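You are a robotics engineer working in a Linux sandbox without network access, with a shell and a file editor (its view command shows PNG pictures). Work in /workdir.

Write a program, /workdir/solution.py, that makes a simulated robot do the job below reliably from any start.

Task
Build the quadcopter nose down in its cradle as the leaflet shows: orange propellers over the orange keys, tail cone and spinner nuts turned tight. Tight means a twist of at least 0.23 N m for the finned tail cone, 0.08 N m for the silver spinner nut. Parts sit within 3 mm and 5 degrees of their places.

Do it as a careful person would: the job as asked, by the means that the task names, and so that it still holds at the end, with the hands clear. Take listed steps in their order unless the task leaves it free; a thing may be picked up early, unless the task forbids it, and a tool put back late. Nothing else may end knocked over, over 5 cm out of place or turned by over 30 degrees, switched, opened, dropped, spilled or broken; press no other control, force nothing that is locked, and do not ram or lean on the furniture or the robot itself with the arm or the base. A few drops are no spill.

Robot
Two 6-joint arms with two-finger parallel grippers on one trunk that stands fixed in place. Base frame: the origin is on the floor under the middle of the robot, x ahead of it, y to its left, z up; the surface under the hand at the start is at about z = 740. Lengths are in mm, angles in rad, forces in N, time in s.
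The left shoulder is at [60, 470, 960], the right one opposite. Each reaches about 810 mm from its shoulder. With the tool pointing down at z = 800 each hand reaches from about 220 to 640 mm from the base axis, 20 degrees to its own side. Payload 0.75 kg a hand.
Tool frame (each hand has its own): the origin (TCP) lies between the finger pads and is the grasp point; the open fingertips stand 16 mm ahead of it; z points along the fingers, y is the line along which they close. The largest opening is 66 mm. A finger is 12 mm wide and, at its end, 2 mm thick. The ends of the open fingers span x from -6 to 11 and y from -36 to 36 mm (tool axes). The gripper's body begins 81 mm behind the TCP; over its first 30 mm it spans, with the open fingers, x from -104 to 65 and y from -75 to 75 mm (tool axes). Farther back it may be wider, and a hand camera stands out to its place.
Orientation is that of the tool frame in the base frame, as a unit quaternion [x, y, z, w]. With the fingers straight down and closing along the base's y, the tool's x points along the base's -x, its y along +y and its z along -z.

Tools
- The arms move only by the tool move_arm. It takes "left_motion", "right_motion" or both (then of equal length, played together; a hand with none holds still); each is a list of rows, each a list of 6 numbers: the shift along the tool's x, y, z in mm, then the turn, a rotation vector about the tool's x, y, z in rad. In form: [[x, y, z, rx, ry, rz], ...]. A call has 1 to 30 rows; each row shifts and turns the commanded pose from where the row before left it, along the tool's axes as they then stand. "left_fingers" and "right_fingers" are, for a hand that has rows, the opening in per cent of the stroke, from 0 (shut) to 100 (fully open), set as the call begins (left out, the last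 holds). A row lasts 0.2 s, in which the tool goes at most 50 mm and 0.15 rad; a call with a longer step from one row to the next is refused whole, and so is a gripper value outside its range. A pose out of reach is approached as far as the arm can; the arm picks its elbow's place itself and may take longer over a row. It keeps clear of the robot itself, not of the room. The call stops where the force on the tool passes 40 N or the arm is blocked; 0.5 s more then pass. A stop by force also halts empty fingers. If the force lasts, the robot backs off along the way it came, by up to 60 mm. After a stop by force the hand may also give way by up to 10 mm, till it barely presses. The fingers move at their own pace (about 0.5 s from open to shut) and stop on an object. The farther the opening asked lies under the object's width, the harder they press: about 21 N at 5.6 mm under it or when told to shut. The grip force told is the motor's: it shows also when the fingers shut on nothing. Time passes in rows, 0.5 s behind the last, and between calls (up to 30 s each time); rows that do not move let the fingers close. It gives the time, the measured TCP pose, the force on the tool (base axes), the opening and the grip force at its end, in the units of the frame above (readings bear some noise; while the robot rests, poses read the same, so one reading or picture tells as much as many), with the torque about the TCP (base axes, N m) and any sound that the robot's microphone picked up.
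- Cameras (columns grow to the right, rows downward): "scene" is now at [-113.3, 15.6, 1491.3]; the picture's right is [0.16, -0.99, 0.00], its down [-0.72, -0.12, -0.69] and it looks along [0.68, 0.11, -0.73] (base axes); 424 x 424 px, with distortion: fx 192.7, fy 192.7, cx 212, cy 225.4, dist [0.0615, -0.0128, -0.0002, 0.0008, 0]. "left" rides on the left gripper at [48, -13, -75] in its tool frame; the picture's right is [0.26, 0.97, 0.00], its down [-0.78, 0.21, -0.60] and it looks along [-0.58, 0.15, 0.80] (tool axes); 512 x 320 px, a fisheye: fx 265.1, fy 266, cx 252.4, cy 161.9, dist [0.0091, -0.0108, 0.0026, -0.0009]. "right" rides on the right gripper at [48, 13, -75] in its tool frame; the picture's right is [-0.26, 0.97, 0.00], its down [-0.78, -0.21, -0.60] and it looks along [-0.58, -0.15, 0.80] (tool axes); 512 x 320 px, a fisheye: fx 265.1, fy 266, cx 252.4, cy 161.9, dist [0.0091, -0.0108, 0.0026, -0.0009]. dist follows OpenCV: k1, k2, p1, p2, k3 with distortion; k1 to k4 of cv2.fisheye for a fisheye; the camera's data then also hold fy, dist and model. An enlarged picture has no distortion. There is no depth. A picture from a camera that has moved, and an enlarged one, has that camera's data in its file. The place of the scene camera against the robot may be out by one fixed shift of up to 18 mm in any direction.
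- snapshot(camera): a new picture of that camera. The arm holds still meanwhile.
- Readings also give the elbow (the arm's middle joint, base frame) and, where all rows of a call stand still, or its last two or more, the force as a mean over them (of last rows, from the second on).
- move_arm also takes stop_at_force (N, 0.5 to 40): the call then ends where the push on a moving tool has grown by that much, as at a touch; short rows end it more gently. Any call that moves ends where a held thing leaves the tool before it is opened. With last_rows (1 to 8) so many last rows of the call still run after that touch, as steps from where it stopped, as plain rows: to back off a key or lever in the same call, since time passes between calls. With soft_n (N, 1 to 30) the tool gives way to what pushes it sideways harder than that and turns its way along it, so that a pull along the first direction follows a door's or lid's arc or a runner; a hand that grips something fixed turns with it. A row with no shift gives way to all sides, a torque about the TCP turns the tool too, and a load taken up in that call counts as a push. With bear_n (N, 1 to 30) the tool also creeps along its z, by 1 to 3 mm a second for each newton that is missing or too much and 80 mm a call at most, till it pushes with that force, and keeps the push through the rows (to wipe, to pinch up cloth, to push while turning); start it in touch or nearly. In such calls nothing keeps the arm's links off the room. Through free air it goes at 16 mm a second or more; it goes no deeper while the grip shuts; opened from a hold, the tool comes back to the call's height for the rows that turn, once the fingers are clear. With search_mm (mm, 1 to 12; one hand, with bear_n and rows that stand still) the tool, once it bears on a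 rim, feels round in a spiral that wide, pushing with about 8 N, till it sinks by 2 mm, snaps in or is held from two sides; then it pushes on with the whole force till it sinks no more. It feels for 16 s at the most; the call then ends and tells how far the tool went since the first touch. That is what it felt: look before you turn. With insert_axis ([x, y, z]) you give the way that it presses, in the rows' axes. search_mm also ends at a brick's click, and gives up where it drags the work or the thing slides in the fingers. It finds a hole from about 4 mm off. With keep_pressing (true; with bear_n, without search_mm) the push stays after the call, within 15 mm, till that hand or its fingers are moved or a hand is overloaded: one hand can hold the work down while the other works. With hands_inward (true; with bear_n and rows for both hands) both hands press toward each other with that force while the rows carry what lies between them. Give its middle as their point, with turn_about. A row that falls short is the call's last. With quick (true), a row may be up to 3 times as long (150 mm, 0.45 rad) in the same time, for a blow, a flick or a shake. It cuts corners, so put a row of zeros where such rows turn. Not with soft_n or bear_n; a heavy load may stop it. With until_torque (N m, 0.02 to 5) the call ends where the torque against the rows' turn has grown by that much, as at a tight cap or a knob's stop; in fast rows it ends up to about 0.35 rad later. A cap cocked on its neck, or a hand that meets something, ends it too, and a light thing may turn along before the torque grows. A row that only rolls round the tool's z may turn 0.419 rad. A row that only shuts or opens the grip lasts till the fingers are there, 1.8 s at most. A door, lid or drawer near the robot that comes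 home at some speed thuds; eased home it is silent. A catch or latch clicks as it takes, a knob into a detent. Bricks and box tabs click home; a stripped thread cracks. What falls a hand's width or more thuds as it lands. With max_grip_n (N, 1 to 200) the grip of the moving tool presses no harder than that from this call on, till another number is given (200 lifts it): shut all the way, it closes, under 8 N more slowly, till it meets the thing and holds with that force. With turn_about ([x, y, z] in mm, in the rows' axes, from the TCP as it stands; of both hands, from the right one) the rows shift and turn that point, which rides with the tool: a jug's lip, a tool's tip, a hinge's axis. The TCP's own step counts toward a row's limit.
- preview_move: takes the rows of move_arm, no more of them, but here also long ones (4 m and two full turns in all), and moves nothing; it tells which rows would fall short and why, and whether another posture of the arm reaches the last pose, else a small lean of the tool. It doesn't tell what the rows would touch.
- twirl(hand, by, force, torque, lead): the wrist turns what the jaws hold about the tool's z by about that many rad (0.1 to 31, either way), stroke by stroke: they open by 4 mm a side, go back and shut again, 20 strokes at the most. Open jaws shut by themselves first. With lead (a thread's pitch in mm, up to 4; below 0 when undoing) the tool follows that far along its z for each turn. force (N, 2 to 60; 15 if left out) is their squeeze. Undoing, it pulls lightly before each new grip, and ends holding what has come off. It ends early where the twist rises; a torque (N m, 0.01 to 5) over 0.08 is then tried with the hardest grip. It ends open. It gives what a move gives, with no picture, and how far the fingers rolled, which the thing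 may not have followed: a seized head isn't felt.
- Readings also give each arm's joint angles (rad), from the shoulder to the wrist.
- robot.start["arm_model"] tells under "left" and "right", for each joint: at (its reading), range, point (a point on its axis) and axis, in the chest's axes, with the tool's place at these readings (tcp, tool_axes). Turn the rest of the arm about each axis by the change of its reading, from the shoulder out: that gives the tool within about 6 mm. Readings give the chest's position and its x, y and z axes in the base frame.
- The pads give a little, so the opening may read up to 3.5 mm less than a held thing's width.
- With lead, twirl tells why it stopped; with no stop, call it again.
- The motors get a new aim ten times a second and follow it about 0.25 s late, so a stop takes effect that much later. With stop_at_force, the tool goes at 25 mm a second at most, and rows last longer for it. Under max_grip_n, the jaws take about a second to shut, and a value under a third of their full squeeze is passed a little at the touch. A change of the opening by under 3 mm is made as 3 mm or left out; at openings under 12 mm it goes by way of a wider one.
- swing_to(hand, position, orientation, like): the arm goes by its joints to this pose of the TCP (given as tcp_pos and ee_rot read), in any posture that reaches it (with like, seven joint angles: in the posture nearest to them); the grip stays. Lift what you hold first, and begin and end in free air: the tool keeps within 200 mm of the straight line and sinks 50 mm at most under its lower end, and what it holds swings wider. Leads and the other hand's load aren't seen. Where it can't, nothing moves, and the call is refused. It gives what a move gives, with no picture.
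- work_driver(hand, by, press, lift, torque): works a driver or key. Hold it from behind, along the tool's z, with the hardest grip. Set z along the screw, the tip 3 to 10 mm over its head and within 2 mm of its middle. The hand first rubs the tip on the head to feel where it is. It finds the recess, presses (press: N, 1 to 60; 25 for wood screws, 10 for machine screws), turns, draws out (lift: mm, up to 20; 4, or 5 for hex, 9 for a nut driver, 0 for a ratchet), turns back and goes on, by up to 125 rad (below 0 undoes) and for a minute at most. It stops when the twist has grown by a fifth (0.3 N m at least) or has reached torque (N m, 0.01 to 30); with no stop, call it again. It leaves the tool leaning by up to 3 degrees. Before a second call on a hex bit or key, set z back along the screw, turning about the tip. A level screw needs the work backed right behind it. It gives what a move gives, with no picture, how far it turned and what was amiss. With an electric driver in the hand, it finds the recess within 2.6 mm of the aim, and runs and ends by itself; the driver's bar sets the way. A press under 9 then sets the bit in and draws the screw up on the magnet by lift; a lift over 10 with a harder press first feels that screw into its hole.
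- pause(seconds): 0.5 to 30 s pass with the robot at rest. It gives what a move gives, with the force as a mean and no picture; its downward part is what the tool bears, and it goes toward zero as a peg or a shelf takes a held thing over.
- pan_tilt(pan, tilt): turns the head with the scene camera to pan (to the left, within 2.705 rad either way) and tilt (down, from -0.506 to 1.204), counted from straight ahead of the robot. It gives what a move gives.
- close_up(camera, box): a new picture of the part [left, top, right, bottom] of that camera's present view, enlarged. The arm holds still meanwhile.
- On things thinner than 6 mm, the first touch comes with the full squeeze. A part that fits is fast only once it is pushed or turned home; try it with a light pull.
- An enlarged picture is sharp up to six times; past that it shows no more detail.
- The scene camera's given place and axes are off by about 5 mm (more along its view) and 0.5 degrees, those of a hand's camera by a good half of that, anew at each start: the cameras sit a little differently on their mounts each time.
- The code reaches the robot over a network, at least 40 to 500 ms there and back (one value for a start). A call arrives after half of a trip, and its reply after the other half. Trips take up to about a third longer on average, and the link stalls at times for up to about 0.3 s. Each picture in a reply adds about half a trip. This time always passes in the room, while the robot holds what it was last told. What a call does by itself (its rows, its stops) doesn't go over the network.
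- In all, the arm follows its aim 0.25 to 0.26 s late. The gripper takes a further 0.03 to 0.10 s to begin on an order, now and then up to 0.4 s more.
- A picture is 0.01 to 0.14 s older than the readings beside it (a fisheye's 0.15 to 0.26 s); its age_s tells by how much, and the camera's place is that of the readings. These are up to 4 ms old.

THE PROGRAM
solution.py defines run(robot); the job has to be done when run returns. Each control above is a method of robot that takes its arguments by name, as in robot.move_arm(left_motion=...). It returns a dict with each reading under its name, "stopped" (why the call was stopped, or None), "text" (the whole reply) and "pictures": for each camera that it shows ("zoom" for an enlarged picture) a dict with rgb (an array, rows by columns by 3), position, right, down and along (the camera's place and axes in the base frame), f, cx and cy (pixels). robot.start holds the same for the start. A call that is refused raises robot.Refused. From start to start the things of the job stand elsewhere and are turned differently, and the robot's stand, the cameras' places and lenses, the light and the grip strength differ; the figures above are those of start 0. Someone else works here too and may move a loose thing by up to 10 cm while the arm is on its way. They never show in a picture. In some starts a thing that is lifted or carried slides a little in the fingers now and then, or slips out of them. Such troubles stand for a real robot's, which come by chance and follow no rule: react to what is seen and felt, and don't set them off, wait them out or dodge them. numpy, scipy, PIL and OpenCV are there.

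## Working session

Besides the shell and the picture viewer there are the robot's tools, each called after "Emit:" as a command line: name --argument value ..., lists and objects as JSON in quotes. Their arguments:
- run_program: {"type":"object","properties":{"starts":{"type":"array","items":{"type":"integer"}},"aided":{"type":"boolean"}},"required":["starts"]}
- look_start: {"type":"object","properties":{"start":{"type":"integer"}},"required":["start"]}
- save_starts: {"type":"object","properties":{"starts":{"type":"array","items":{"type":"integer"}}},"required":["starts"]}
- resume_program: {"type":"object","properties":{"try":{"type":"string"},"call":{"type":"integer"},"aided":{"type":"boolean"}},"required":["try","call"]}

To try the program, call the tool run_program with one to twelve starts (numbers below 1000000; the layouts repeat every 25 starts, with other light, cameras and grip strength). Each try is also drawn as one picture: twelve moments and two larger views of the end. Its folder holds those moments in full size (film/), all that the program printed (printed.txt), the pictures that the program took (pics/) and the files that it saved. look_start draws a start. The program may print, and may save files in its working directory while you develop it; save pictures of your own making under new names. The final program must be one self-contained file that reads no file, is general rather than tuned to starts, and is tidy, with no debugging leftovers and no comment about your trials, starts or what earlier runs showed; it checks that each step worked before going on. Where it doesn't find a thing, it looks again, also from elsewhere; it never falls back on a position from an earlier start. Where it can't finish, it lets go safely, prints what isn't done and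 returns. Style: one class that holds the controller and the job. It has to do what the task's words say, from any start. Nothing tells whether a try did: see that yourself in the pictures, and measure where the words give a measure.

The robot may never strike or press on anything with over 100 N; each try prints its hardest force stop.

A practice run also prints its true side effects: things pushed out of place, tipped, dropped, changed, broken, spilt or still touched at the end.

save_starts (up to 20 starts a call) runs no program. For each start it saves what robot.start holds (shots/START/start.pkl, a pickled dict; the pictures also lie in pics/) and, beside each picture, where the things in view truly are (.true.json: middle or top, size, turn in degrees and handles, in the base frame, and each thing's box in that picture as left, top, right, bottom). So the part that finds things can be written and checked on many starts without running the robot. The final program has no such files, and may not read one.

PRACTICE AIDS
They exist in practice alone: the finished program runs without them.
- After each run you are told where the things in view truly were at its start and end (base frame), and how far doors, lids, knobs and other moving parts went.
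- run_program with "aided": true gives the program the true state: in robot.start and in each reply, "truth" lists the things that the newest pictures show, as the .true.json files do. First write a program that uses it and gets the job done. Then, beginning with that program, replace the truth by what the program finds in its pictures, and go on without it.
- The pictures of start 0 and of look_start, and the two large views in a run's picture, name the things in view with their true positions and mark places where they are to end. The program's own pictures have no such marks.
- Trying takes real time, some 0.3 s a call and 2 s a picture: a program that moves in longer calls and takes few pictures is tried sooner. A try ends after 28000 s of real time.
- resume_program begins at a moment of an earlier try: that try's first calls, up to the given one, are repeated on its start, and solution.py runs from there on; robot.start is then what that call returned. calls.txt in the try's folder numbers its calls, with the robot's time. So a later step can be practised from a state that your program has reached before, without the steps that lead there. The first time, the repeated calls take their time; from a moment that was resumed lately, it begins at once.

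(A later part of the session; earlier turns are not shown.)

```bash
cd /workdir; cat src/e_estimate.py src/f_see.py
```

```text
# ---------------------------------------------------------------- the controller and the job

SAG = np.array([0, 2.6, 3.6, 9.0, 9.0, 9.0]) * 1e-3         # how far a joint stays off its aim, per N m of weight
FRICTION = np.array([4.8, 10.5, 7.5, 3.6, 2.6, 5.0]) * 1e-3     # and by its friction
PLAY = spread(0.25, 0.05)
LIFT = 50.0
CARES = (1, 1, 0.6, 0.3)      # the shares of the usual clearance with which a way is sought
STRETCHED = 0.39      # the elbow's angle below which the arm follows its aim badly
GIVE = 0.08      # by how much a joint may pass the limits that plans keep to
Setback = RuntimeError      # raised where a step did not work out


class Builder:
    """Builds the quadcopter.

    One Kalman filter holds the errors of the joints' readings and of the cameras' mounts, and the poses of all things.
    Each of these is a node with a pose in its parent's axes, and each picture ties two nodes together."""

    def __init__(self, robot):
        self.robot, self.rng = robot, np.random.default_rng(0)
        self.P, self.nodes, self.things, self.arms = np.zeros((0, 0)), [], [], []
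        self.seats, self.duds, self.hint, self.setbacks, self.patience = [], [], None, 0, 60
        self.table = self.add_node(np.eye(4), spread(0, 0))
        pictures = robot.start["pictures"]
        self.scene = self.add_node(told_pose(pictures["scene"]), spread(11, 0.5), name="scene", lens=pictures["scene"])
        for hand in HANDS:
            arm = self.add_node(np.eye(4), PLAY, hand=hand, held=None, way=[], command=None, read=None, errors=np.zeros(10),
                                leads=np.array([-FRICTION, FRICTION]),
                                error_block=self.add_block(np.diag(np.radians([1.2, 0.7, 0.7, 3.5, 3.5, 3.5,
                                                                               0.03, 0.05, 0.15, 0.15]) ** 2)))
            self.arms.append(arm)
        self.take_readings(robot.start)
        for arm in self.arms:
            arm.mount = inv(arm.read) @ told_pose(pictures[arm.hand])
            arm.camera = self.add_node(arm.mount, spread(2.5, 0.25), arm, name=arm.hand, lens=pictures[arm.hand])

    # ---- the estimate

    def add_block(self, cov):
        block = slice(len(self.P), len(self.P) + len(cov))
        self.P = np.pad(self.P, (0, len(cov)))
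        self.P[block, block] = cov
        return block

    def add_node(self, T, cov, parent=None, **more):
        self.nodes.append(SimpleNamespace(number=len(self.nodes), pose=T, parent=parent, block=self.add_block(cov), **more))
        return self.nodes[-1]

    def add_thing(self, kind, T, cov):
        self.things.append(self.add_node(T, cov, kind=kind, shape=shape_of(*KINDS[kind].model), fitted=False,
                                         sure=False, doubts=0, oriented=KINDS[kind].flip is None, moves=0))
        return self.things[-1]

    def say(self, *words):   # DEV
        pass   # DEV

    def named(self, kind):
        return [thing for thing in self.things if thing.kind == kind]

    def other(self, arm):
        return self.arms[arm is self.arms[0]]

    @staticmethod
    def error_slopes(arm, q):
        """Each joint's reading is off by a constant, and the four in the middle also by the load on them."""
        slopes = np.zeros(np.shape(q) + (10,))
        slopes[..., :6] = np.eye(6)
        slopes[..., range(1, 5), range(6, 10)] = weight_torques(arm.hand, q)[..., 1:5]
        return slopes

    def joints(self, arm):
        """The true joint angles."""
        q = inverse(arm.hand, arm.read)
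        return q + self.error_slopes(arm, q) @ arm.errors

    def where(self, node):
        if hasattr(node, "hand"):
            return forward(node.hand, self.joints(node)) @ node.pose
        return node.pose if node.parent is None else self.where(node.parent) @ node.pose

    def slopes(self, node):
        """How the node's pose, in its own axes, follows the filter's state."""
        J = np.zeros((6, len(self.P)))
        if hasattr(node, "hand"):
            q, T = self.joints(node), self.where(node)
            J[:, node.error_block] = (adjoint(pose(T[:3, :3].T)) @ jacobian(node.hand, q, T[:3, 3])
                                      @ self.error_slopes(node, q))
        elif node.parent is not None:
            J = adjoint(inv(node.pose)) @ self.slopes(node.parent)
        J[:, node.block] += np.eye(6)
        return J

    def relation(self, base, node):
        """The node's pose in the axes of another, and its slopes."""
        T = inv(self.where(base)) @ self.where(node)
        return T, self.slopes(node) - adjoint(inv(T)) @ self.slopes(base)

    def doubt(self, base, node, point=(0, 0, 0)):
        """The covariance, in the base frame's axes, of where a point of the node lies against the other node."""
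        J = self.where(node)[:3, :3] @ np.c_[np.eye(3), -skew(point)] @ self.relation(base, node)[1]
        return J @ self.P @ J.T

    def absorb(self, base, node, T, information, pull=np.zeros(6)):
        """Takes in a measurement: the node stands near T in the axes of `base`."""
        total = np.zeros(len(self.P))
        for _ in range(3):
            expected, J = self.relation(base, node)
            A = self.P @ J.T
            gain = A @ np.linalg.inv(np.eye(6) + information @ J @ A)
            change = gain @ (pull + information @ (gap(expected, T) + J @ total)) - total
            total += change
            for each in self.nodes:
                each.pose = each.pose @ step(change[each.block])
            for arm in self.arms:
                arm.errors = arm.errors + change[arm.error_block]
        self.P -= gain @ information @ A.T
        self.P = (self.P + self.P.T) / 2

    def loosen(self, node, cov):
        self.P[node.block, node.block] += cov

    def reset(self, node, parent, T, cov):
        """Forgets where the node was."""
        node.parent, node.pose = parent, T
        self.P[node.block] = self.P[:, node.block] = 0
        self.loosen(node, cov)

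    def attach(self, node, parent):
        """From now on the node rides with `parent`, or with nothing."""
        node.pose, J = (self.where(node), self.slopes(node)) if parent is None else self.relation(parent, node)
        node.parent = parent
        self.P[node.block] = J @ self.P
        self.P[:, node.block] = self.P @ J.T

    def take_readings(self, reply):
        for arm in self.arms:
            before = arm.read
            arm.read = pose(Rotation.from_quat(reply[arm.hand + "_ee_rot"]).as_matrix(), reply[arm.hand + "_tcp_pos"])
            arm.opening, arm.squeeze = float(reply[arm.hand + "_grip_width"]), float(reply[arm.hand + "_gripper_force"])
            if before is not None:
                kept = np.exp(-max(stride(gap(before, arm.read)) - 0.5, 0) / 120)
                arm.pose = step(kept * gap(np.eye(4), arm.pose))
                self.P[arm.block] *= kept
                self.P[:, arm.block] *= kept
                self.loosen(arm, (1 - kept ** 2) * PLAY)

    # ---- seeing

    def bodies(self, arm, q=None, opening=None):
        """The (shape, pose) of the arm's fingers, palm, forearm and upper arm."""
        T, points, axes = chain(arm.hand, self.joints(arm) if q is None else q)
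        return [(fingers_shape(round(max(arm.opening if opening is None else opening, 0))), T),
                (shape_of(palm_model, SIDE[arm.hand]), T),
                (shape_of(link_model, 290, 38), aim(points[2], points[3] - points[2], axes[1])),
                (shape_of(link_model, 330, 50), aim(points[1], points[2] - points[1], axes[1]))]

    def screens(self, camera, but=()):
        """The (shape, pose in the base frame, margin) of all that may hide something from the camera."""
        screens = [(thing.shape, self.where(thing), 0.3) for thing in self.things if thing not in but]
        screens.append((shape_of(stand_model), np.eye(4), 3.0))
        for arm in (arm for arm in self.arms if arm not in but):
            fingers, *rest = self.bodies(arm)
            screens += [(*fingers, 1.2)] + [(*body, 3.0) for body in rest if camera is not arm.camera]
        return screens

    def close_up(self, camera, corner, side):
        corner = np.clip(corner, 0, np.subtract(camera.lens["rgb"].shape[1::-1], side)).astype(int)
        reply = self.robot.close_up(camera=camera.name, box=[*corner.tolist(), *(corner + side).tolist()])
        picture = make_picture(reply["pictures"]["zoom"])
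        if camera.parent is not None:
            camera.parent.read = picture.told @ inv(camera.parent.mount)
        return picture

    def enlarge(self, camera, points, border=6):
        """An enlarged picture that holds the points, or None where they are out of view."""
        lens = camera.lens
        size = np.array(lens["rgb"].shape[1::-1])
        pixels = lens_pixels(lens, apply(inv(self.where(camera)), points))
        low, high = np.maximum(pixels.min(0) - border, 0), np.minimum(pixels.max(0) + border, size)
        if (high - low).min() < 2 * border:
            return None
        side = int(np.clip((high - low).max(), size[0] / 6, size[1]))
        return self.close_up(camera, (low + high - side) / 2, side)

    def visible(self, camera, points, but=()):
        """Which of the points the camera can see."""
        C, lens = self.where(camera), camera.lens
        pixels = lens_pixels(lens, apply(inv(C), points))
        seen = ((pixels > 0) & (pixels < lens["rgb"].shape[1::-1])).all(1)
        for shape, T, _ in self.screens(camera, but):
            seen[seen] = ~hidden(apply(inv(T), points[seen]), apply(inv(T), C[:3, 3]), shape, -0.3)
        return seen

    def look(self, camera, *things, slack=None, least=0.45):
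        """Fits each of the things to a new picture of it; the first may have moved by `slack`.

        Tells whether the first was found, or gives None if it could not be in view."""
        found = []
        for thing in things:
            points, fit = apply(self.where(thing), landmarks(thing.shape)), None
            points = points[self.visible(camera, points, [thing])]
            if len(points) >= 12:
                reach = 2.5 * np.sqrt(np.linalg.eigvalsh(self.doubt(camera, thing, thing.shape.middle))[-1]) + 2
                reach += 0 if slack is None else min(np.sqrt(np.trace(slack[:3, :3])), 12)
                picture = self.enlarge(camera, (points[:, None] + reach * np.r_[np.eye(3), -np.eye(3)]).reshape(-1, 3))
                fit = picture and self.measure(picture, camera, thing, slack, least)
            found.append(fit)
            slack = None
        return found[0]

    def measure(self, picture, camera, thing, slack, least):
        """Fits one thing to the picture and takes the result in. It also tries whether the thing has moved."""
        expected, J = self.relation(camera, thing)
        cov, noise = J @ self.P @ J.T, fit_noise(picture, thing.shape, expected)
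        to_camera = inv(self.where(camera))
        screens = [(shape, to_camera @ T, margin) for shape, T, margin in self.screens(camera, [thing])]
        fit = best_fit(picture, thing.shape, expected, cov + noise, screens, self.rng)
        if fit is None or fit.count < 25:
            return None
        if fit.quality < 0.8 and slack is not None:
            moved = best_fit(picture, thing.shape, expected, cov + noise + slack, screens, self.rng)
            if moved and moved.quality > fit.quality + 0.06 and moved.count > 0.6 * fit.count:
                fit = moved
        self.seen(picture, camera, thing, expected, fit)
        if fit.quality < least:
            return False
        off = gap(expected, fit.pose)
        fit.surprise = off @ np.linalg.solve(cov + noise, off)
        if fit.surprise > 25:
            self.loosen(thing, 4 * np.outer(off, off) + (0 if slack is None else slack))
        self.take_fit(camera, thing, fit.pose, fit, noise)
        if KINDS[thing.kind].flip is not None and not thing.fitted:
            right = (label_test if thing.kind == "pack" else key_test)(picture, thing, fit.pose, screens)
            self.say('   oriented', thing.kind, right)  # DEV
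            if right is not None:
                thing.oriented = right
                if not right:
                    self.flip(thing)
        return fit

    def flip(self, thing):
        """Takes a thing whose outline is much the same two ways round to lie the other way."""
        T, block = KINDS[thing.kind].flip, thing.block
        thing.pose, self.P[block] = thing.pose @ T, adjoint(inv(T)) @ self.P[block]
        self.P[:, block] = self.P[:, block] @ adjoint(inv(T)).T
        self.loosen(thing, spread(1.5, 3))

    def take_fit(self, camera, thing, T, fit, noise):
        soften = np.linalg.inv(np.eye(6) + fit.information @ noise)
        self.absorb(camera, thing, T, soften @ fit.information, soften @ fit.pull)

    def seen(self, *details):   # DEV
        pass   # DEV

    def viewpoints(self, arm, spot, targets, distance, count=2000):
        """Clear postures from which the camera looks at the spot: their costs, their eyes, and the least share that is
        in view of the targets, which are things or sets of points."""
        rays = unit(self.rng.normal(size=(count, 3)) * (1, 1, 0.8))
        rays[:, 2] = -np.abs(rays[:, 2])
        ranges = distance * np.exp(self.rng.uniform(-0.2, 0.9, count))
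        right = unit(np.cross(unit(spot - shoulder(arm.hand)) + 0.6 * self.rng.normal(size=(count, 3)) + Z, rays))
        eyes = spot - rays * ranges[:, None]
        cameras = pose(np.stack([right, np.cross(rays, right), rays], 2) @ rx(self.rng.uniform(-0.38, -0.15, count)), eyes)
        q = inverse(arm.hand, cameras @ inv(arm.mount))
        cost = self.strain(arm, q) + 2 * np.abs(np.log(ranges / distance)) + 0.35 * np.abs(q - self.joints(arm)).max(1)
        i = np.argsort(cost + self.rng.uniform(0, 1, count))[:min(np.isfinite(cost).sum(), 160)]
        margin = self.margin(arm) + 5
        i = i[self.clearance(arm, q[i], self.obstacles(arm), margin, STROKE) >= margin]
        i = i[self.apart(arm, q[i], [self.joints(self.other(arm)), *self.other(arm).way])]
        shares = []
        for target in targets:
            points, but = target, [arm]
            if isinstance(target, SimpleNamespace):
                points, but = apply(self.where(target), landmarks(target.shape)), [arm, target]
                for thing in self.things:
                    if thing is not target and thing.fitted:
                        points = points[distances(thing.shape, apply(inv(self.where(thing)), points), 1) > -0.3]
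                points = points[np.argsort(np.linalg.norm(points - spot, axis=1))[:60:3]]
            local = apply(inv(cameras[i]), points).reshape(-1, 3)
            pixels = lens_pixels(arm.camera.lens, local)
            seen = ((pixels > 0) & (pixels < arm.camera.lens["rgb"].shape[1::-1])).all(1)
            seen &= ~hidden(apply(arm.mount, local), arm.mount[:3, 3], fingers_shape(round(STROKE)), 2.0)
            sources, sinks = np.tile(points, (len(i), 1)), np.repeat(eyes[i], len(points), 0)
            for shape, T, _ in self.screens(arm.camera, but):
                seen &= ~hidden(apply(inv(T), sources), apply(inv(T), sinks), shape, -0.3)
            shares.append(seen.reshape(len(i), len(points)).sum(1) / max(len(points), 1))
        return q[i], cost[i], eyes[i], np.min(shares, axis=0)

    def watch(self, arms, spot, targets, distance, unlike=(), dip=0.55):
        """Brings a camera to see the targets at the spot, along a ray unlike the given ones. Gives its arm, or None."""
        choices = []
        for arm in arms:
            q, cost, eyes, shares = self.viewpoints(arm, spot, targets, distance)
            rays = unit(spot - eyes)
            cost += 1.5 * np.abs(rays[:, 2] + dip) - 2.5 * np.log(shares + 0.01)
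            for ray in unlike:
                cost += 3 * (rays @ ray) ** 4
            choices += [(cost[i], arm, q[i]) for i in np.argsort(cost)[:3] if shares[i] > 0.2]
        for _, arm, q in sorted(choices, key=lambda choice: choice[0]):
            if self.travel(arm, q, STROKE):
                return arm
        return None

    def inspect(self, thing, arms, base=None, within=1.0, point=None, slack=None, dip=0.55):
        """Looks at the thing from ever new sides, till a point of it is known that well, on its own or against
        `base`, and a view has borne out those before. Tells whether it was found; None if it never was in view."""
        point = thing.shape.middle if point is None else point
        things, rays, fits = [thing] + [base] * (base in self.things), [], []
        while len(rays) < 4 and fits.count(False) < 2:
            spot = apply(self.where(thing), point)
            arm = self.watch(arms, spot, things, 105 + min(thing.shape.radius, 70), rays, dip)
            if arm is None:
                break
            rays.append(unit(spot - self.where(arm.camera)[:3, 3]))
            fits.append(fit := self.look(arm.camera, *things, slack=slack))
            if (fit and fit.surprise < 14 and fit.quality > 0.6 and thing.oriented
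                    and np.linalg.eigvalsh(self.doubt(base or arm, thing, point))[-1] < within ** 2):
                break
        return any(fits) if any(fits) or False in fits else None
```

```bash
cd /workdir; cat src/f_zfind.py; grep -n "DEV" src/[a-d]*.py | cut -c1-120; awk 'length>130 && !/# DEV/ {print FILENAME": "FNR": "length}' src/*.py | wc -l;  awk 'length>120 && !/# DEV/' src/*.py | wc -l
```

```text
    # ---- finding

    def missing(self, kind):
        return STOCK[kind][0] - len(self.named(kind))

    @property
    def cradle(self):
        return next(iter(self.named("cradle")), None)

    def lying(self):
        """The parts that wait on the table."""
        return [thing for thing in self.things if thing.kind in PARTS and thing.parent is None and not thing.fitted]

    def middle(self, thing):
        return apply(self.where(thing), thing.shape.middle)

    def ground(self, spots, inset=0):
        """The spots (x, y), at the height of the table or of the plate that lies there."""
        spots = np.c_[spots[:, :2], np.full(len(spots), TABLE)]
        for thing in self.things:
            if thing.kind in ("tray", "rack", "cradle"):
                plate, local = thing.shape.hulls[0], apply(inv(self.where(thing)), spots)
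                spots[(np.abs(local[:, :2]) < plate.high[:2] - inset).all(1), 2] = TABLE + plate.high[2]
        return spots

    def weigh_down(self, thing):
        """Takes in that a part which lies about on the ground touches it."""
        T = self.where(thing)
        corners = apply(T, thing.shape.corners)
        heights = corners[:, 2] - self.ground(corners, 4)[:, 2]
        if heights.min() < 3:
            J = np.r_[T[2, :3], np.cross(thing.shape.corners[heights.argmin()], T[2, :3])] / 0.6
            self.absorb(self.table, thing, T, np.outer(J, J), -J * heights.min() / 0.6)

    def on_table(self, spots, inset=0):
        """Which spots are on the table, in whose middle part the cradle is fixed."""
        x, y = (spots[:, :2] - self.cradle.pose[:2, 3]).T
        return (x > inset - 275) & (np.abs(y) < 660 - inset)

    def overview(self, camera, low, high, zoom):
        """A top view of the table between two corners (x, y)."""
        lens, size = camera.lens, np.array(camera.lens["rgb"].shape[1::-1])
        points = np.linspace(np.linspace(low, (low[0], high[1]), 9), np.linspace((high[0], low[1]), high, 9), 9)
        points = apply(inv(self.where(camera)), np.c_[points.reshape(-1, 2), np.full(81, TABLE)])
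        pixels = lens_pixels(lens, points).clip(0, size)
        side = int(np.clip(size[0] * lens["f"] / (zoom * np.median(points[:, 2])), size[0] / 5, size[1]))
        starts = [np.linspace(a, b - side, int(np.ceil((b - a) / (0.94 * side)))) for a, b in zip(pixels.min(0), pixels.max(0) + 1)]
        tiles = [self.close_up(camera, corner, side) for corner in itertools.product(*starts)]
        return top_view(tiles, self.where(camera), low, high, zoom)

    def candidates(self, picture, kind):
        """The poses at which the kind matches the top view's unexplained edges best."""
        part, shape, (count, tint, share) = KINDS[kind], shape_of(*KINDS[kind].model), STOCK[kind]
        radius = shape.radius * picture.zoom
        level, window = int(np.clip(np.log2(radius / 5), 1, 3 + (radius > 100))), (int(1.5 * radius) + 4,) * 2
        spots = self.ground(table_spots(0.75 * 2 ** level / picture.zoom, 900 if kind in PARTS else 1000))
        if kind in PARTS and self.cradle:
            spots = spots[self.on_table(spots, 10)]
        for place in (place for name, place in self.duds if name == kind):
            spots = spots[np.linalg.norm(spots[:, :2] - place[:2], axis=1) > 15]
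        likely = ((cv2.blur(ridges(picture)[0], window) > 0.17 / radius) & picture.covered
                  & (cv2.blur(np.float32(picture.tints[tint]), window) > share / 7))
        found = []
        for down, rise in itertools.product(part.rests, (0, 12) if "propeller" in kind else (0,)):
            rest = shift(0, 0, rise) @ resting(kind, down)
            middles = project(picture, apply(inv(picture.told), spots + apply(rest, shape.middle)))
            i = np.flatnonzero(((middles > 0) & (middles < picture.size - 1)).all(1))
            scores, poses = sweep(picture, shape, rest, len(part.turns) if tuple(down[:2]) == (0, 0) else 1,
                                  spots[i[likely[tuple(middles[i].astype(int).T[::-1])]]], level, part.swivel)
            for _ in range((self.missing(kind) + 5) * bool(len(scores))):
                best = poses[scores.argmax()]
                found.append((scores.max(), best))
                apart = np.linalg.norm(apply(poses, shape.middle) - apply(best, shape.middle), axis=1)
                apart += shape.radius * np.linalg.norm(poses[:, :3, 2] - best[:3, 2], axis=1)
                scores[apart < np.clip(shape.radius / 3, 9, 25)] = 0
        found.sort(key=lambda item: -item[0])
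        return [T for score, T in found[:3 * count + 3] if score > max(0.12, 0.5 * found[0][0])]

    def try_pose(self, picture, kind, T, screens):
        """Fits the kind near a pose at which it rests; a part may also lean on something."""
        shape, best = shape_of(*KINDS[kind].model), None
        A, reach = adjoint(inv(T) @ pose(p=apply(T, shape.middle))), np.clip(shape.radius / 12, 2, 8)
        for rise, lean in ((1, 1), (6, 12)) if kind in PARTS else ((12, 0.5),):
            cov = A @ spread((reach, reach, rise), (lean, lean, 400 / (shape.radius + 10))) @ A.T
            fit = best_fit(picture, shape, inv(picture.told) @ T, cov, screens, self.rng)
            if fit and (best is None or fit.quality > best.quality + 0.04):
                best = fit
                fit.rest, fit.prior = T, A @ spread((50, 50, 6) if kind in PARTS else (50, 50, 0.8),
                                                    (8, 8, 40) if kind in PARTS else (0.15, 0.15, 40)) @ A.T
        return best

    @staticmethod
    def rate(picture, kind, fit, screens):
        """How surely the kind is there: by its edges that nothing else explains, its tint, and plain surroundings."""
        shape, (_, tint, share) = shape_of(*KINDS[kind].model), STOCK[kind]
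        edges, inside = visible_edges(picture, shape, fit.pose, screens), silhouette(picture, shape, fit.pose)
        if len(edges.index) < 12 or not inside.any():
            return 0
        fits = match_peaks(*edge_peaks(picture, edges, 3), np.zeros(len(edges.index)), 1.2)[1]
        fresh = ~picture.known[tuple(edges.pixels.round().astype(int).T[::-1])]
        shown = len(fits) / len(visible_edges(picture, shape, fit.pose, border=-1e4).index)
        around = picture.smooth[grown(inside, 10 * picture.zoom) & ~grown(inside, round(2.6 * picture.zoom)) & ~picture.known]
        plain = 1 if shape.radius > 20 or not len(around) else np.mean(
            np.linalg.norm(around - np.median(around, 0), axis=1) < 0.14 * np.median(around[:, 0]))
        fit.details = (fits.mean(), (fits * fresh).mean(), shown, picture.tints[tint][inside > 0].mean(), plain)  # DEV
        return ((fits * (0.3 + 0.7 * fresh)).mean() * min(1.3 * shown, 1) ** 0.5 * min(plain + 0.15, 1)
                * min(picture.tints[tint][inside > 0].mean() / share, 1) ** 0.5)

    def scan(self, camera, low, high, zoom):
        """Adds those of the missing things that the camera sees between two corners (x, y) of the table."""
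        picture = self.overview(camera, low, high, zoom)
        turn = inv(self.where(camera)) @ picture.told
        screens = [(shape, inv(picture.told) @ T, margin) for shape, T, margin in self.screens(camera)]
        for shape, T, _ in screens:
            explain(picture, shape, T)
        for kind in STOCK if camera is self.scene else PARTS:
            count = 0
            while self.missing(kind) not in (0, count):
                count = self.missing(kind)
                fits = list(filter(None, (self.try_pose(picture, kind, T, screens) for T in self.candidates(picture, kind))))
                while fits and self.missing(kind):
                    rates = [self.rate(picture, kind, fit, screens) for fit in fits]
                    fit = fits.pop(np.argmax(rates))
                    self.rated(picture, kind, fit, max(rates), sorted(rates)[:-1])  # DEV
                    if max(rates) < (0.3 if kind == "leaflet" else 0.48 if count == self.missing(kind) else 0.62):
                        break
                    thing = self.add_thing(kind, fit.rest, fit.prior)
                    self.take_fit(camera, thing, turn @ fit.pose, fit, fit_noise(picture, thing.shape, fit.pose))
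                    screens.append((thing.shape, fit.pose, 0.3))
                    explain(picture, thing.shape, fit.pose)
                    fit.taken = True  # DEV
        self.scanned(picture)  # DEV

    def rated(self, *details):   # DEV
        pass   # DEV

    def scanned(self, *details):   # DEV
        pass   # DEV

    def scan_table(self):
        for arm in self.arms:
            self.park(arm)
        self.scan(self.scene, (200, -790), (1130, 910), 1)

    def scan_round(self, arm, spot, reach):
        self.scan(arm.camera, spot[:2] - reach, spot[:2] + reach, 2 if reach > 80 else 3)

    def nearest_arm(self, spot):
        return min(self.arms, key=lambda arm: np.linalg.norm(spot - shoulder(arm.hand)))

    def make_way(self, arm, spot):
        if arm.held is None and np.linalg.norm(self.where(arm)[:3, 3] - spot) < 380:
            self.park(arm)

    def view(self, spot, targets, distance, unlike=(), dip=0.55):
        """Brings a hand's camera to see the targets, with the other arm out of the way. Gives its arm, or None."""
        first = self.nearest_arm(spot)
        for arm in (first, self.other(first)):
            self.make_way(self.other(arm), spot)
            if arm.held is None and self.watch([arm], spot, targets, distance, unlike, dip):
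                return arm
        return None

    def make_sure(self, thing):
        """Looks at a part from near by, and at the doubtful ones round it. A part that does not fit is sought anew."""
        spot, rays = self.middle(thing), []
        for _ in range(2):
            arm = self.view(spot, [thing], 130 + min(thing.shape.radius, 70), rays, 0.75)
            if arm is None:
                break
            rays.append(unit(spot - self.where(arm.camera)[:3, 3]))
            for each in sorted(self.lying(), key=lambda each: np.linalg.norm(self.middle(each) - spot)):
                if not each.sure and np.linalg.norm(self.middle(each) - self.where(arm.camera)[:3, 3]) < 300 or each is thing:
                    fit = self.look(arm.camera, each, slack=spread(3, 8), least=0.58)
                    each.sure = bool(fit) and fit.quality > 0.66 and fit.count > 70
                    if each.sure:
                        each.doubts = 0
                        self.weigh_down(each)
            if thing.sure:
                return
            thing.doubts += 1
            self.things.remove(thing)
            for reach in (25 + 1.5 * thing.shape.radius, 130 + thing.shape.radius) * (thing.doubts < 6):
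                count = len(self.things)
                self.scan_round(arm, spot, reach)
                for anew in (each for each in self.things[count:] if each.kind == thing.kind):
                    anew.doubts, anew.sure = thing.doubts, thing.doubts == 4
                    if np.linalg.norm(self.middle(anew) - spot) > 15:
                        anew.sure = False
                        self.duds.append((thing.kind, spot))
                    return
            self.things.append(thing)
        self.things.remove(thing)
        self.duds.append((thing.kind, spot))

    def take_stock(self):
        """Makes sure of all parts, and looks for missing ones: first where one was lost and where the scene camera is blind."""
        spots = self.ground(table_spots(20, 760)) + 8 * Z
        spots = spots[self.on_table(spots)]
        for thing in self.things:
            spots = spots[distances(thing.shape, apply(inv(self.where(thing)), spots), 5) > 3.5 * (thing.kind == "leaflet")]
        odds = (1.1 - self.visible(self.scene, spots)) * np.exp(-(np.linalg.norm(spots - self.middle(self.cradle), axis=1) / 450) ** 2)
        if self.hint is not None:
            odds += np.exp(-(np.linalg.norm(spots[:, :2] - self.hint[:2], axis=1) / 110) ** 2)
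        for _ in range(16):
            for _ in range(40):
                if doubtful := [thing for thing in self.lying() if not thing.sure]:
                    self.make_sure(max(doubtful, key=lambda thing: self.middle(thing)[1]))
            if not any(map(self.missing, PARTS)):
                return
            near = cdist(spots, spots) < 100
            best = (near @ odds).argmax()
            targets = self.rng.choice(spots, 25, p=near[best] * odds / (near[best] @ odds))
            arm = self.view(targets.mean(0), [targets], 250, dip=0.92)
            odds[near[best]] *= 0.6
            if arm:
                self.scan_round(arm, spots[best], 170)
                odds[self.visible(arm.camera, spots) & (np.abs(spots - spots[best]) < 140).all(1)] *= 0.1
        self.duds = []

    def calibrate(self, arm):
        """Learns the errors of the arm's readings from views of the cradle."""
        rays, found = [], 0
        for _ in range(12):
            spot = self.middle(self.cradle)
            if self.watch([arm], spot, [self.cradle], 200 if found else 300, rays[-3:]):
                rays.append(unit(spot - self.where(arm.camera)[:3, 3]))
                found += bool(self.look(arm.camera, self.cradle, least=0.6))
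            if found == 5:
                return self.park(arm)
        raise Setback(f"the {arm.hand} camera does not see the cradle")

    def turn_head(self):
        """Points the scene camera a little elsewhere."""
        before = told_pose(self.scene.lens)
        self.call("pan_tilt", pan=self.rng.uniform(-0.2, 0.2), tilt=self.rng.uniform(0.75, 0.95))
        self.scene.lens = self.robot.snapshot(camera="scene")["pictures"]["scene"]
        self.scene.pose = self.scene.pose @ inv(before) @ told_pose(self.scene.lens)
        self.loosen(self.scene, spread(4, 0.4))

    def get_ready(self):
        for arm in self.arms:
            self.anchor(arm, lost=True)
        self.scan_table()
        for _ in range(3):
            if any(map(self.missing, ("cradle", "leaflet", "rack", "tray"))):
                self.turn_head()
                self.scan_table()
        if self.cradle is None:
            raise Setback("the cradle is not found")
        for arm in self.arms:
            self.calibrate(arm)
        self.cradle.fitted = True
        self.take_stock()
        for thing in self.lying():
            if "propeller" in thing.kind and thing.pose[2, 3] > TABLE + 12:
                self.add_thing("post", pose(p=thing.pose[:3, 3]), spread(1, 0.1))
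14
81
```

```bash
cd /workdir; awk 'length>130 && !/# DEV/ {print FILENAME":"FNR": "$0}' src/*.py; python3 -c "import pyflakes" ; sed -n 1,60p src/a_geometry.py
```

```text
src/c_parts.py:155:     bracket = np.array([(x, y, z) for x, z in ((-41, -113), (-102, -99), (-112, -122), (-72, -143), (-41, -141)) for y in (23, -23)])
src/c_zkinds.py:64:                      drop=2, hover=85, spins=2, top=(15, 15, 0), play=play((0, 0, -85), (0.2, 0.2, 0.4), 0.7), flip=pose(rz(np.pi / 2)),
src/c_zkinds.py:75:                  [g for z in (12, 31, 49, 56) for g in pinches((0, 0, z), [0], 30.4, 5) + pinches((0, 0, z), [np.pi / 4], 39.7, 4, LOOSE)],
src/c_zkinds.py:76:                  weight=(0, 0, 30), rests=[-Z, X, Z], stable=(0, 0, 0), lead=(0, 0, 0), stroke=70, drop=35, hover=20, spins=4, top=(0, 0, 61.3),
src/c_zkinds.py:80:                        weight=(0, 0, 10), rests=[-Z, Z], stable=(0,), lead=(0, 0, 0), stroke=8.3, drop=0, hover=20, spins=4, top=(0, 0, 25.6)),
src/c_zkinds.py:84:                  weight=(0, 0, 25), rests=[-Z, (1, 1, -0.12)], stable=(0,), lead=(0, 0, 0), stroke=17.5, drop=3, hover=20, spins=24,
src/c_zkinds.py:92:                 weight=(0, 0, 7), rests=[-Z, X], stable=(0, 4), lead=(0, 0, 0), stroke=7.1, drop=4.8, hover=20, spins=24, top=(0, 0, 5),
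src/d_vision.py:285:     headings = np.linspace(0, 2 * np.pi / turns, int(np.ceil(min(0.7 * picture.zoom * shape.radius * 2 * np.pi / turns / 2 ** level, 90))), False)
src/f_zfind.py:48:         starts = [np.linspace(a, b - side, int(np.ceil((b - a) / (0.94 * side)))) for a, b in zip(pixels.min(0), pixels.max(0) + 1)]
src/f_zfind.py:203:         odds = (1.1 - self.visible(self.scene, spots)) * np.exp(-(np.linalg.norm(spots - self.middle(self.cradle), axis=1) / 450) ** 2)
src/g_move.py:77:         """The skins of the things, but for some, and of the ghosts; for an arm also the other arm's and its way's, and not its load's."""
src/g_move.py:203:                 turn = np.linalg.solve(J[:, moving].T @ J[:, moving] + 1e4 * np.eye(len(moving)), J[:, moving].T @ (miss * weights))
src/h_plan.py:20:         for width, (q, needed) in itertools.product(np.unique(widths), zip(stations, (0.5, 3, 6, *(0.5 + heights / 15).clip(0, 4)))):
src/k_screw.py:33:         costs = np.maximum.accumulate(self.options(thing, self.where(thing) @ pose(rz(-angles)), self.obstacles(but=[thing]), 0, 15),
# ---------------------------------------------------------------- poses

X, Y, Z = np.eye(3)


def about(axis, angle):
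    """The rotation matrix, or matrices, about the axis numbered 0, 1 or 2."""
    R = np.zeros(np.shape(angle) + (3, 3))
    i, j = (axis + 1) % 3, (axis + 2) % 3
    R[..., axis, axis] = 1
    R[..., i, i] = R[..., j, j] = np.cos(angle)
    R[..., j, i] = np.sin(angle)
    R[..., i, j] = -R[..., j, i]
    return R


rx, ry, rz = (functools.partial(about, axis) for axis in range(3))


def pose(R=np.eye(3), p=(0, 0, 0)):
    T = np.zeros(np.broadcast_shapes(np.shape(R)[:-2], np.shape(p)[:-1]) + (4, 4))
    T[..., :3, :3], T[..., :3, 3], T[..., 3, 3] = R, p, 1
    return T


def shift(x, y, z):
    return pose(p=(x, y, z))


def inv(T):
    R = T[..., :3, :3].swapaxes(-1, -2)
    return pose(R, -(R @ T[..., :3, 3:])[..., 0])


def apply(T, points):
    points = np.asarray(points, float)
    return points @ T[..., :3, :3].swapaxes(-1, -2) + (T[..., :3, 3] if points.ndim == 1 else T[..., None, :3, 3])


def unit(v):
    v = np.asarray(v, float)
    return v / np.maximum(np.linalg.norm(v, axis=-1, keepdims=True), 1e-12)


def wrap(a, period=2 * np.pi):
    return (a + period / 2) % period - period / 2


def skew(v):
    return np.array([[0, -v[2], v[1]], [v[2], 0, -v[0]], [-v[1], v[0], 0]])


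def rexp(v):
    return cv2.Rodrigues(np.array(v, float))[0]


def rlog(R):
    v = np.array([R[2, 1] - R[1, 2], R[0, 2] - R[2, 0], R[1, 0] - R[0, 1]]) / 2
    s, c = np.sqrt(v @ v), (np.trace(R) - 1) / 2
    if c < -0.99:Traceback (most recent call last):
  File "<string>", line 1, in <module>
    import pyflakes
ModuleNotFoundError: No module named 'pyflakes'
```

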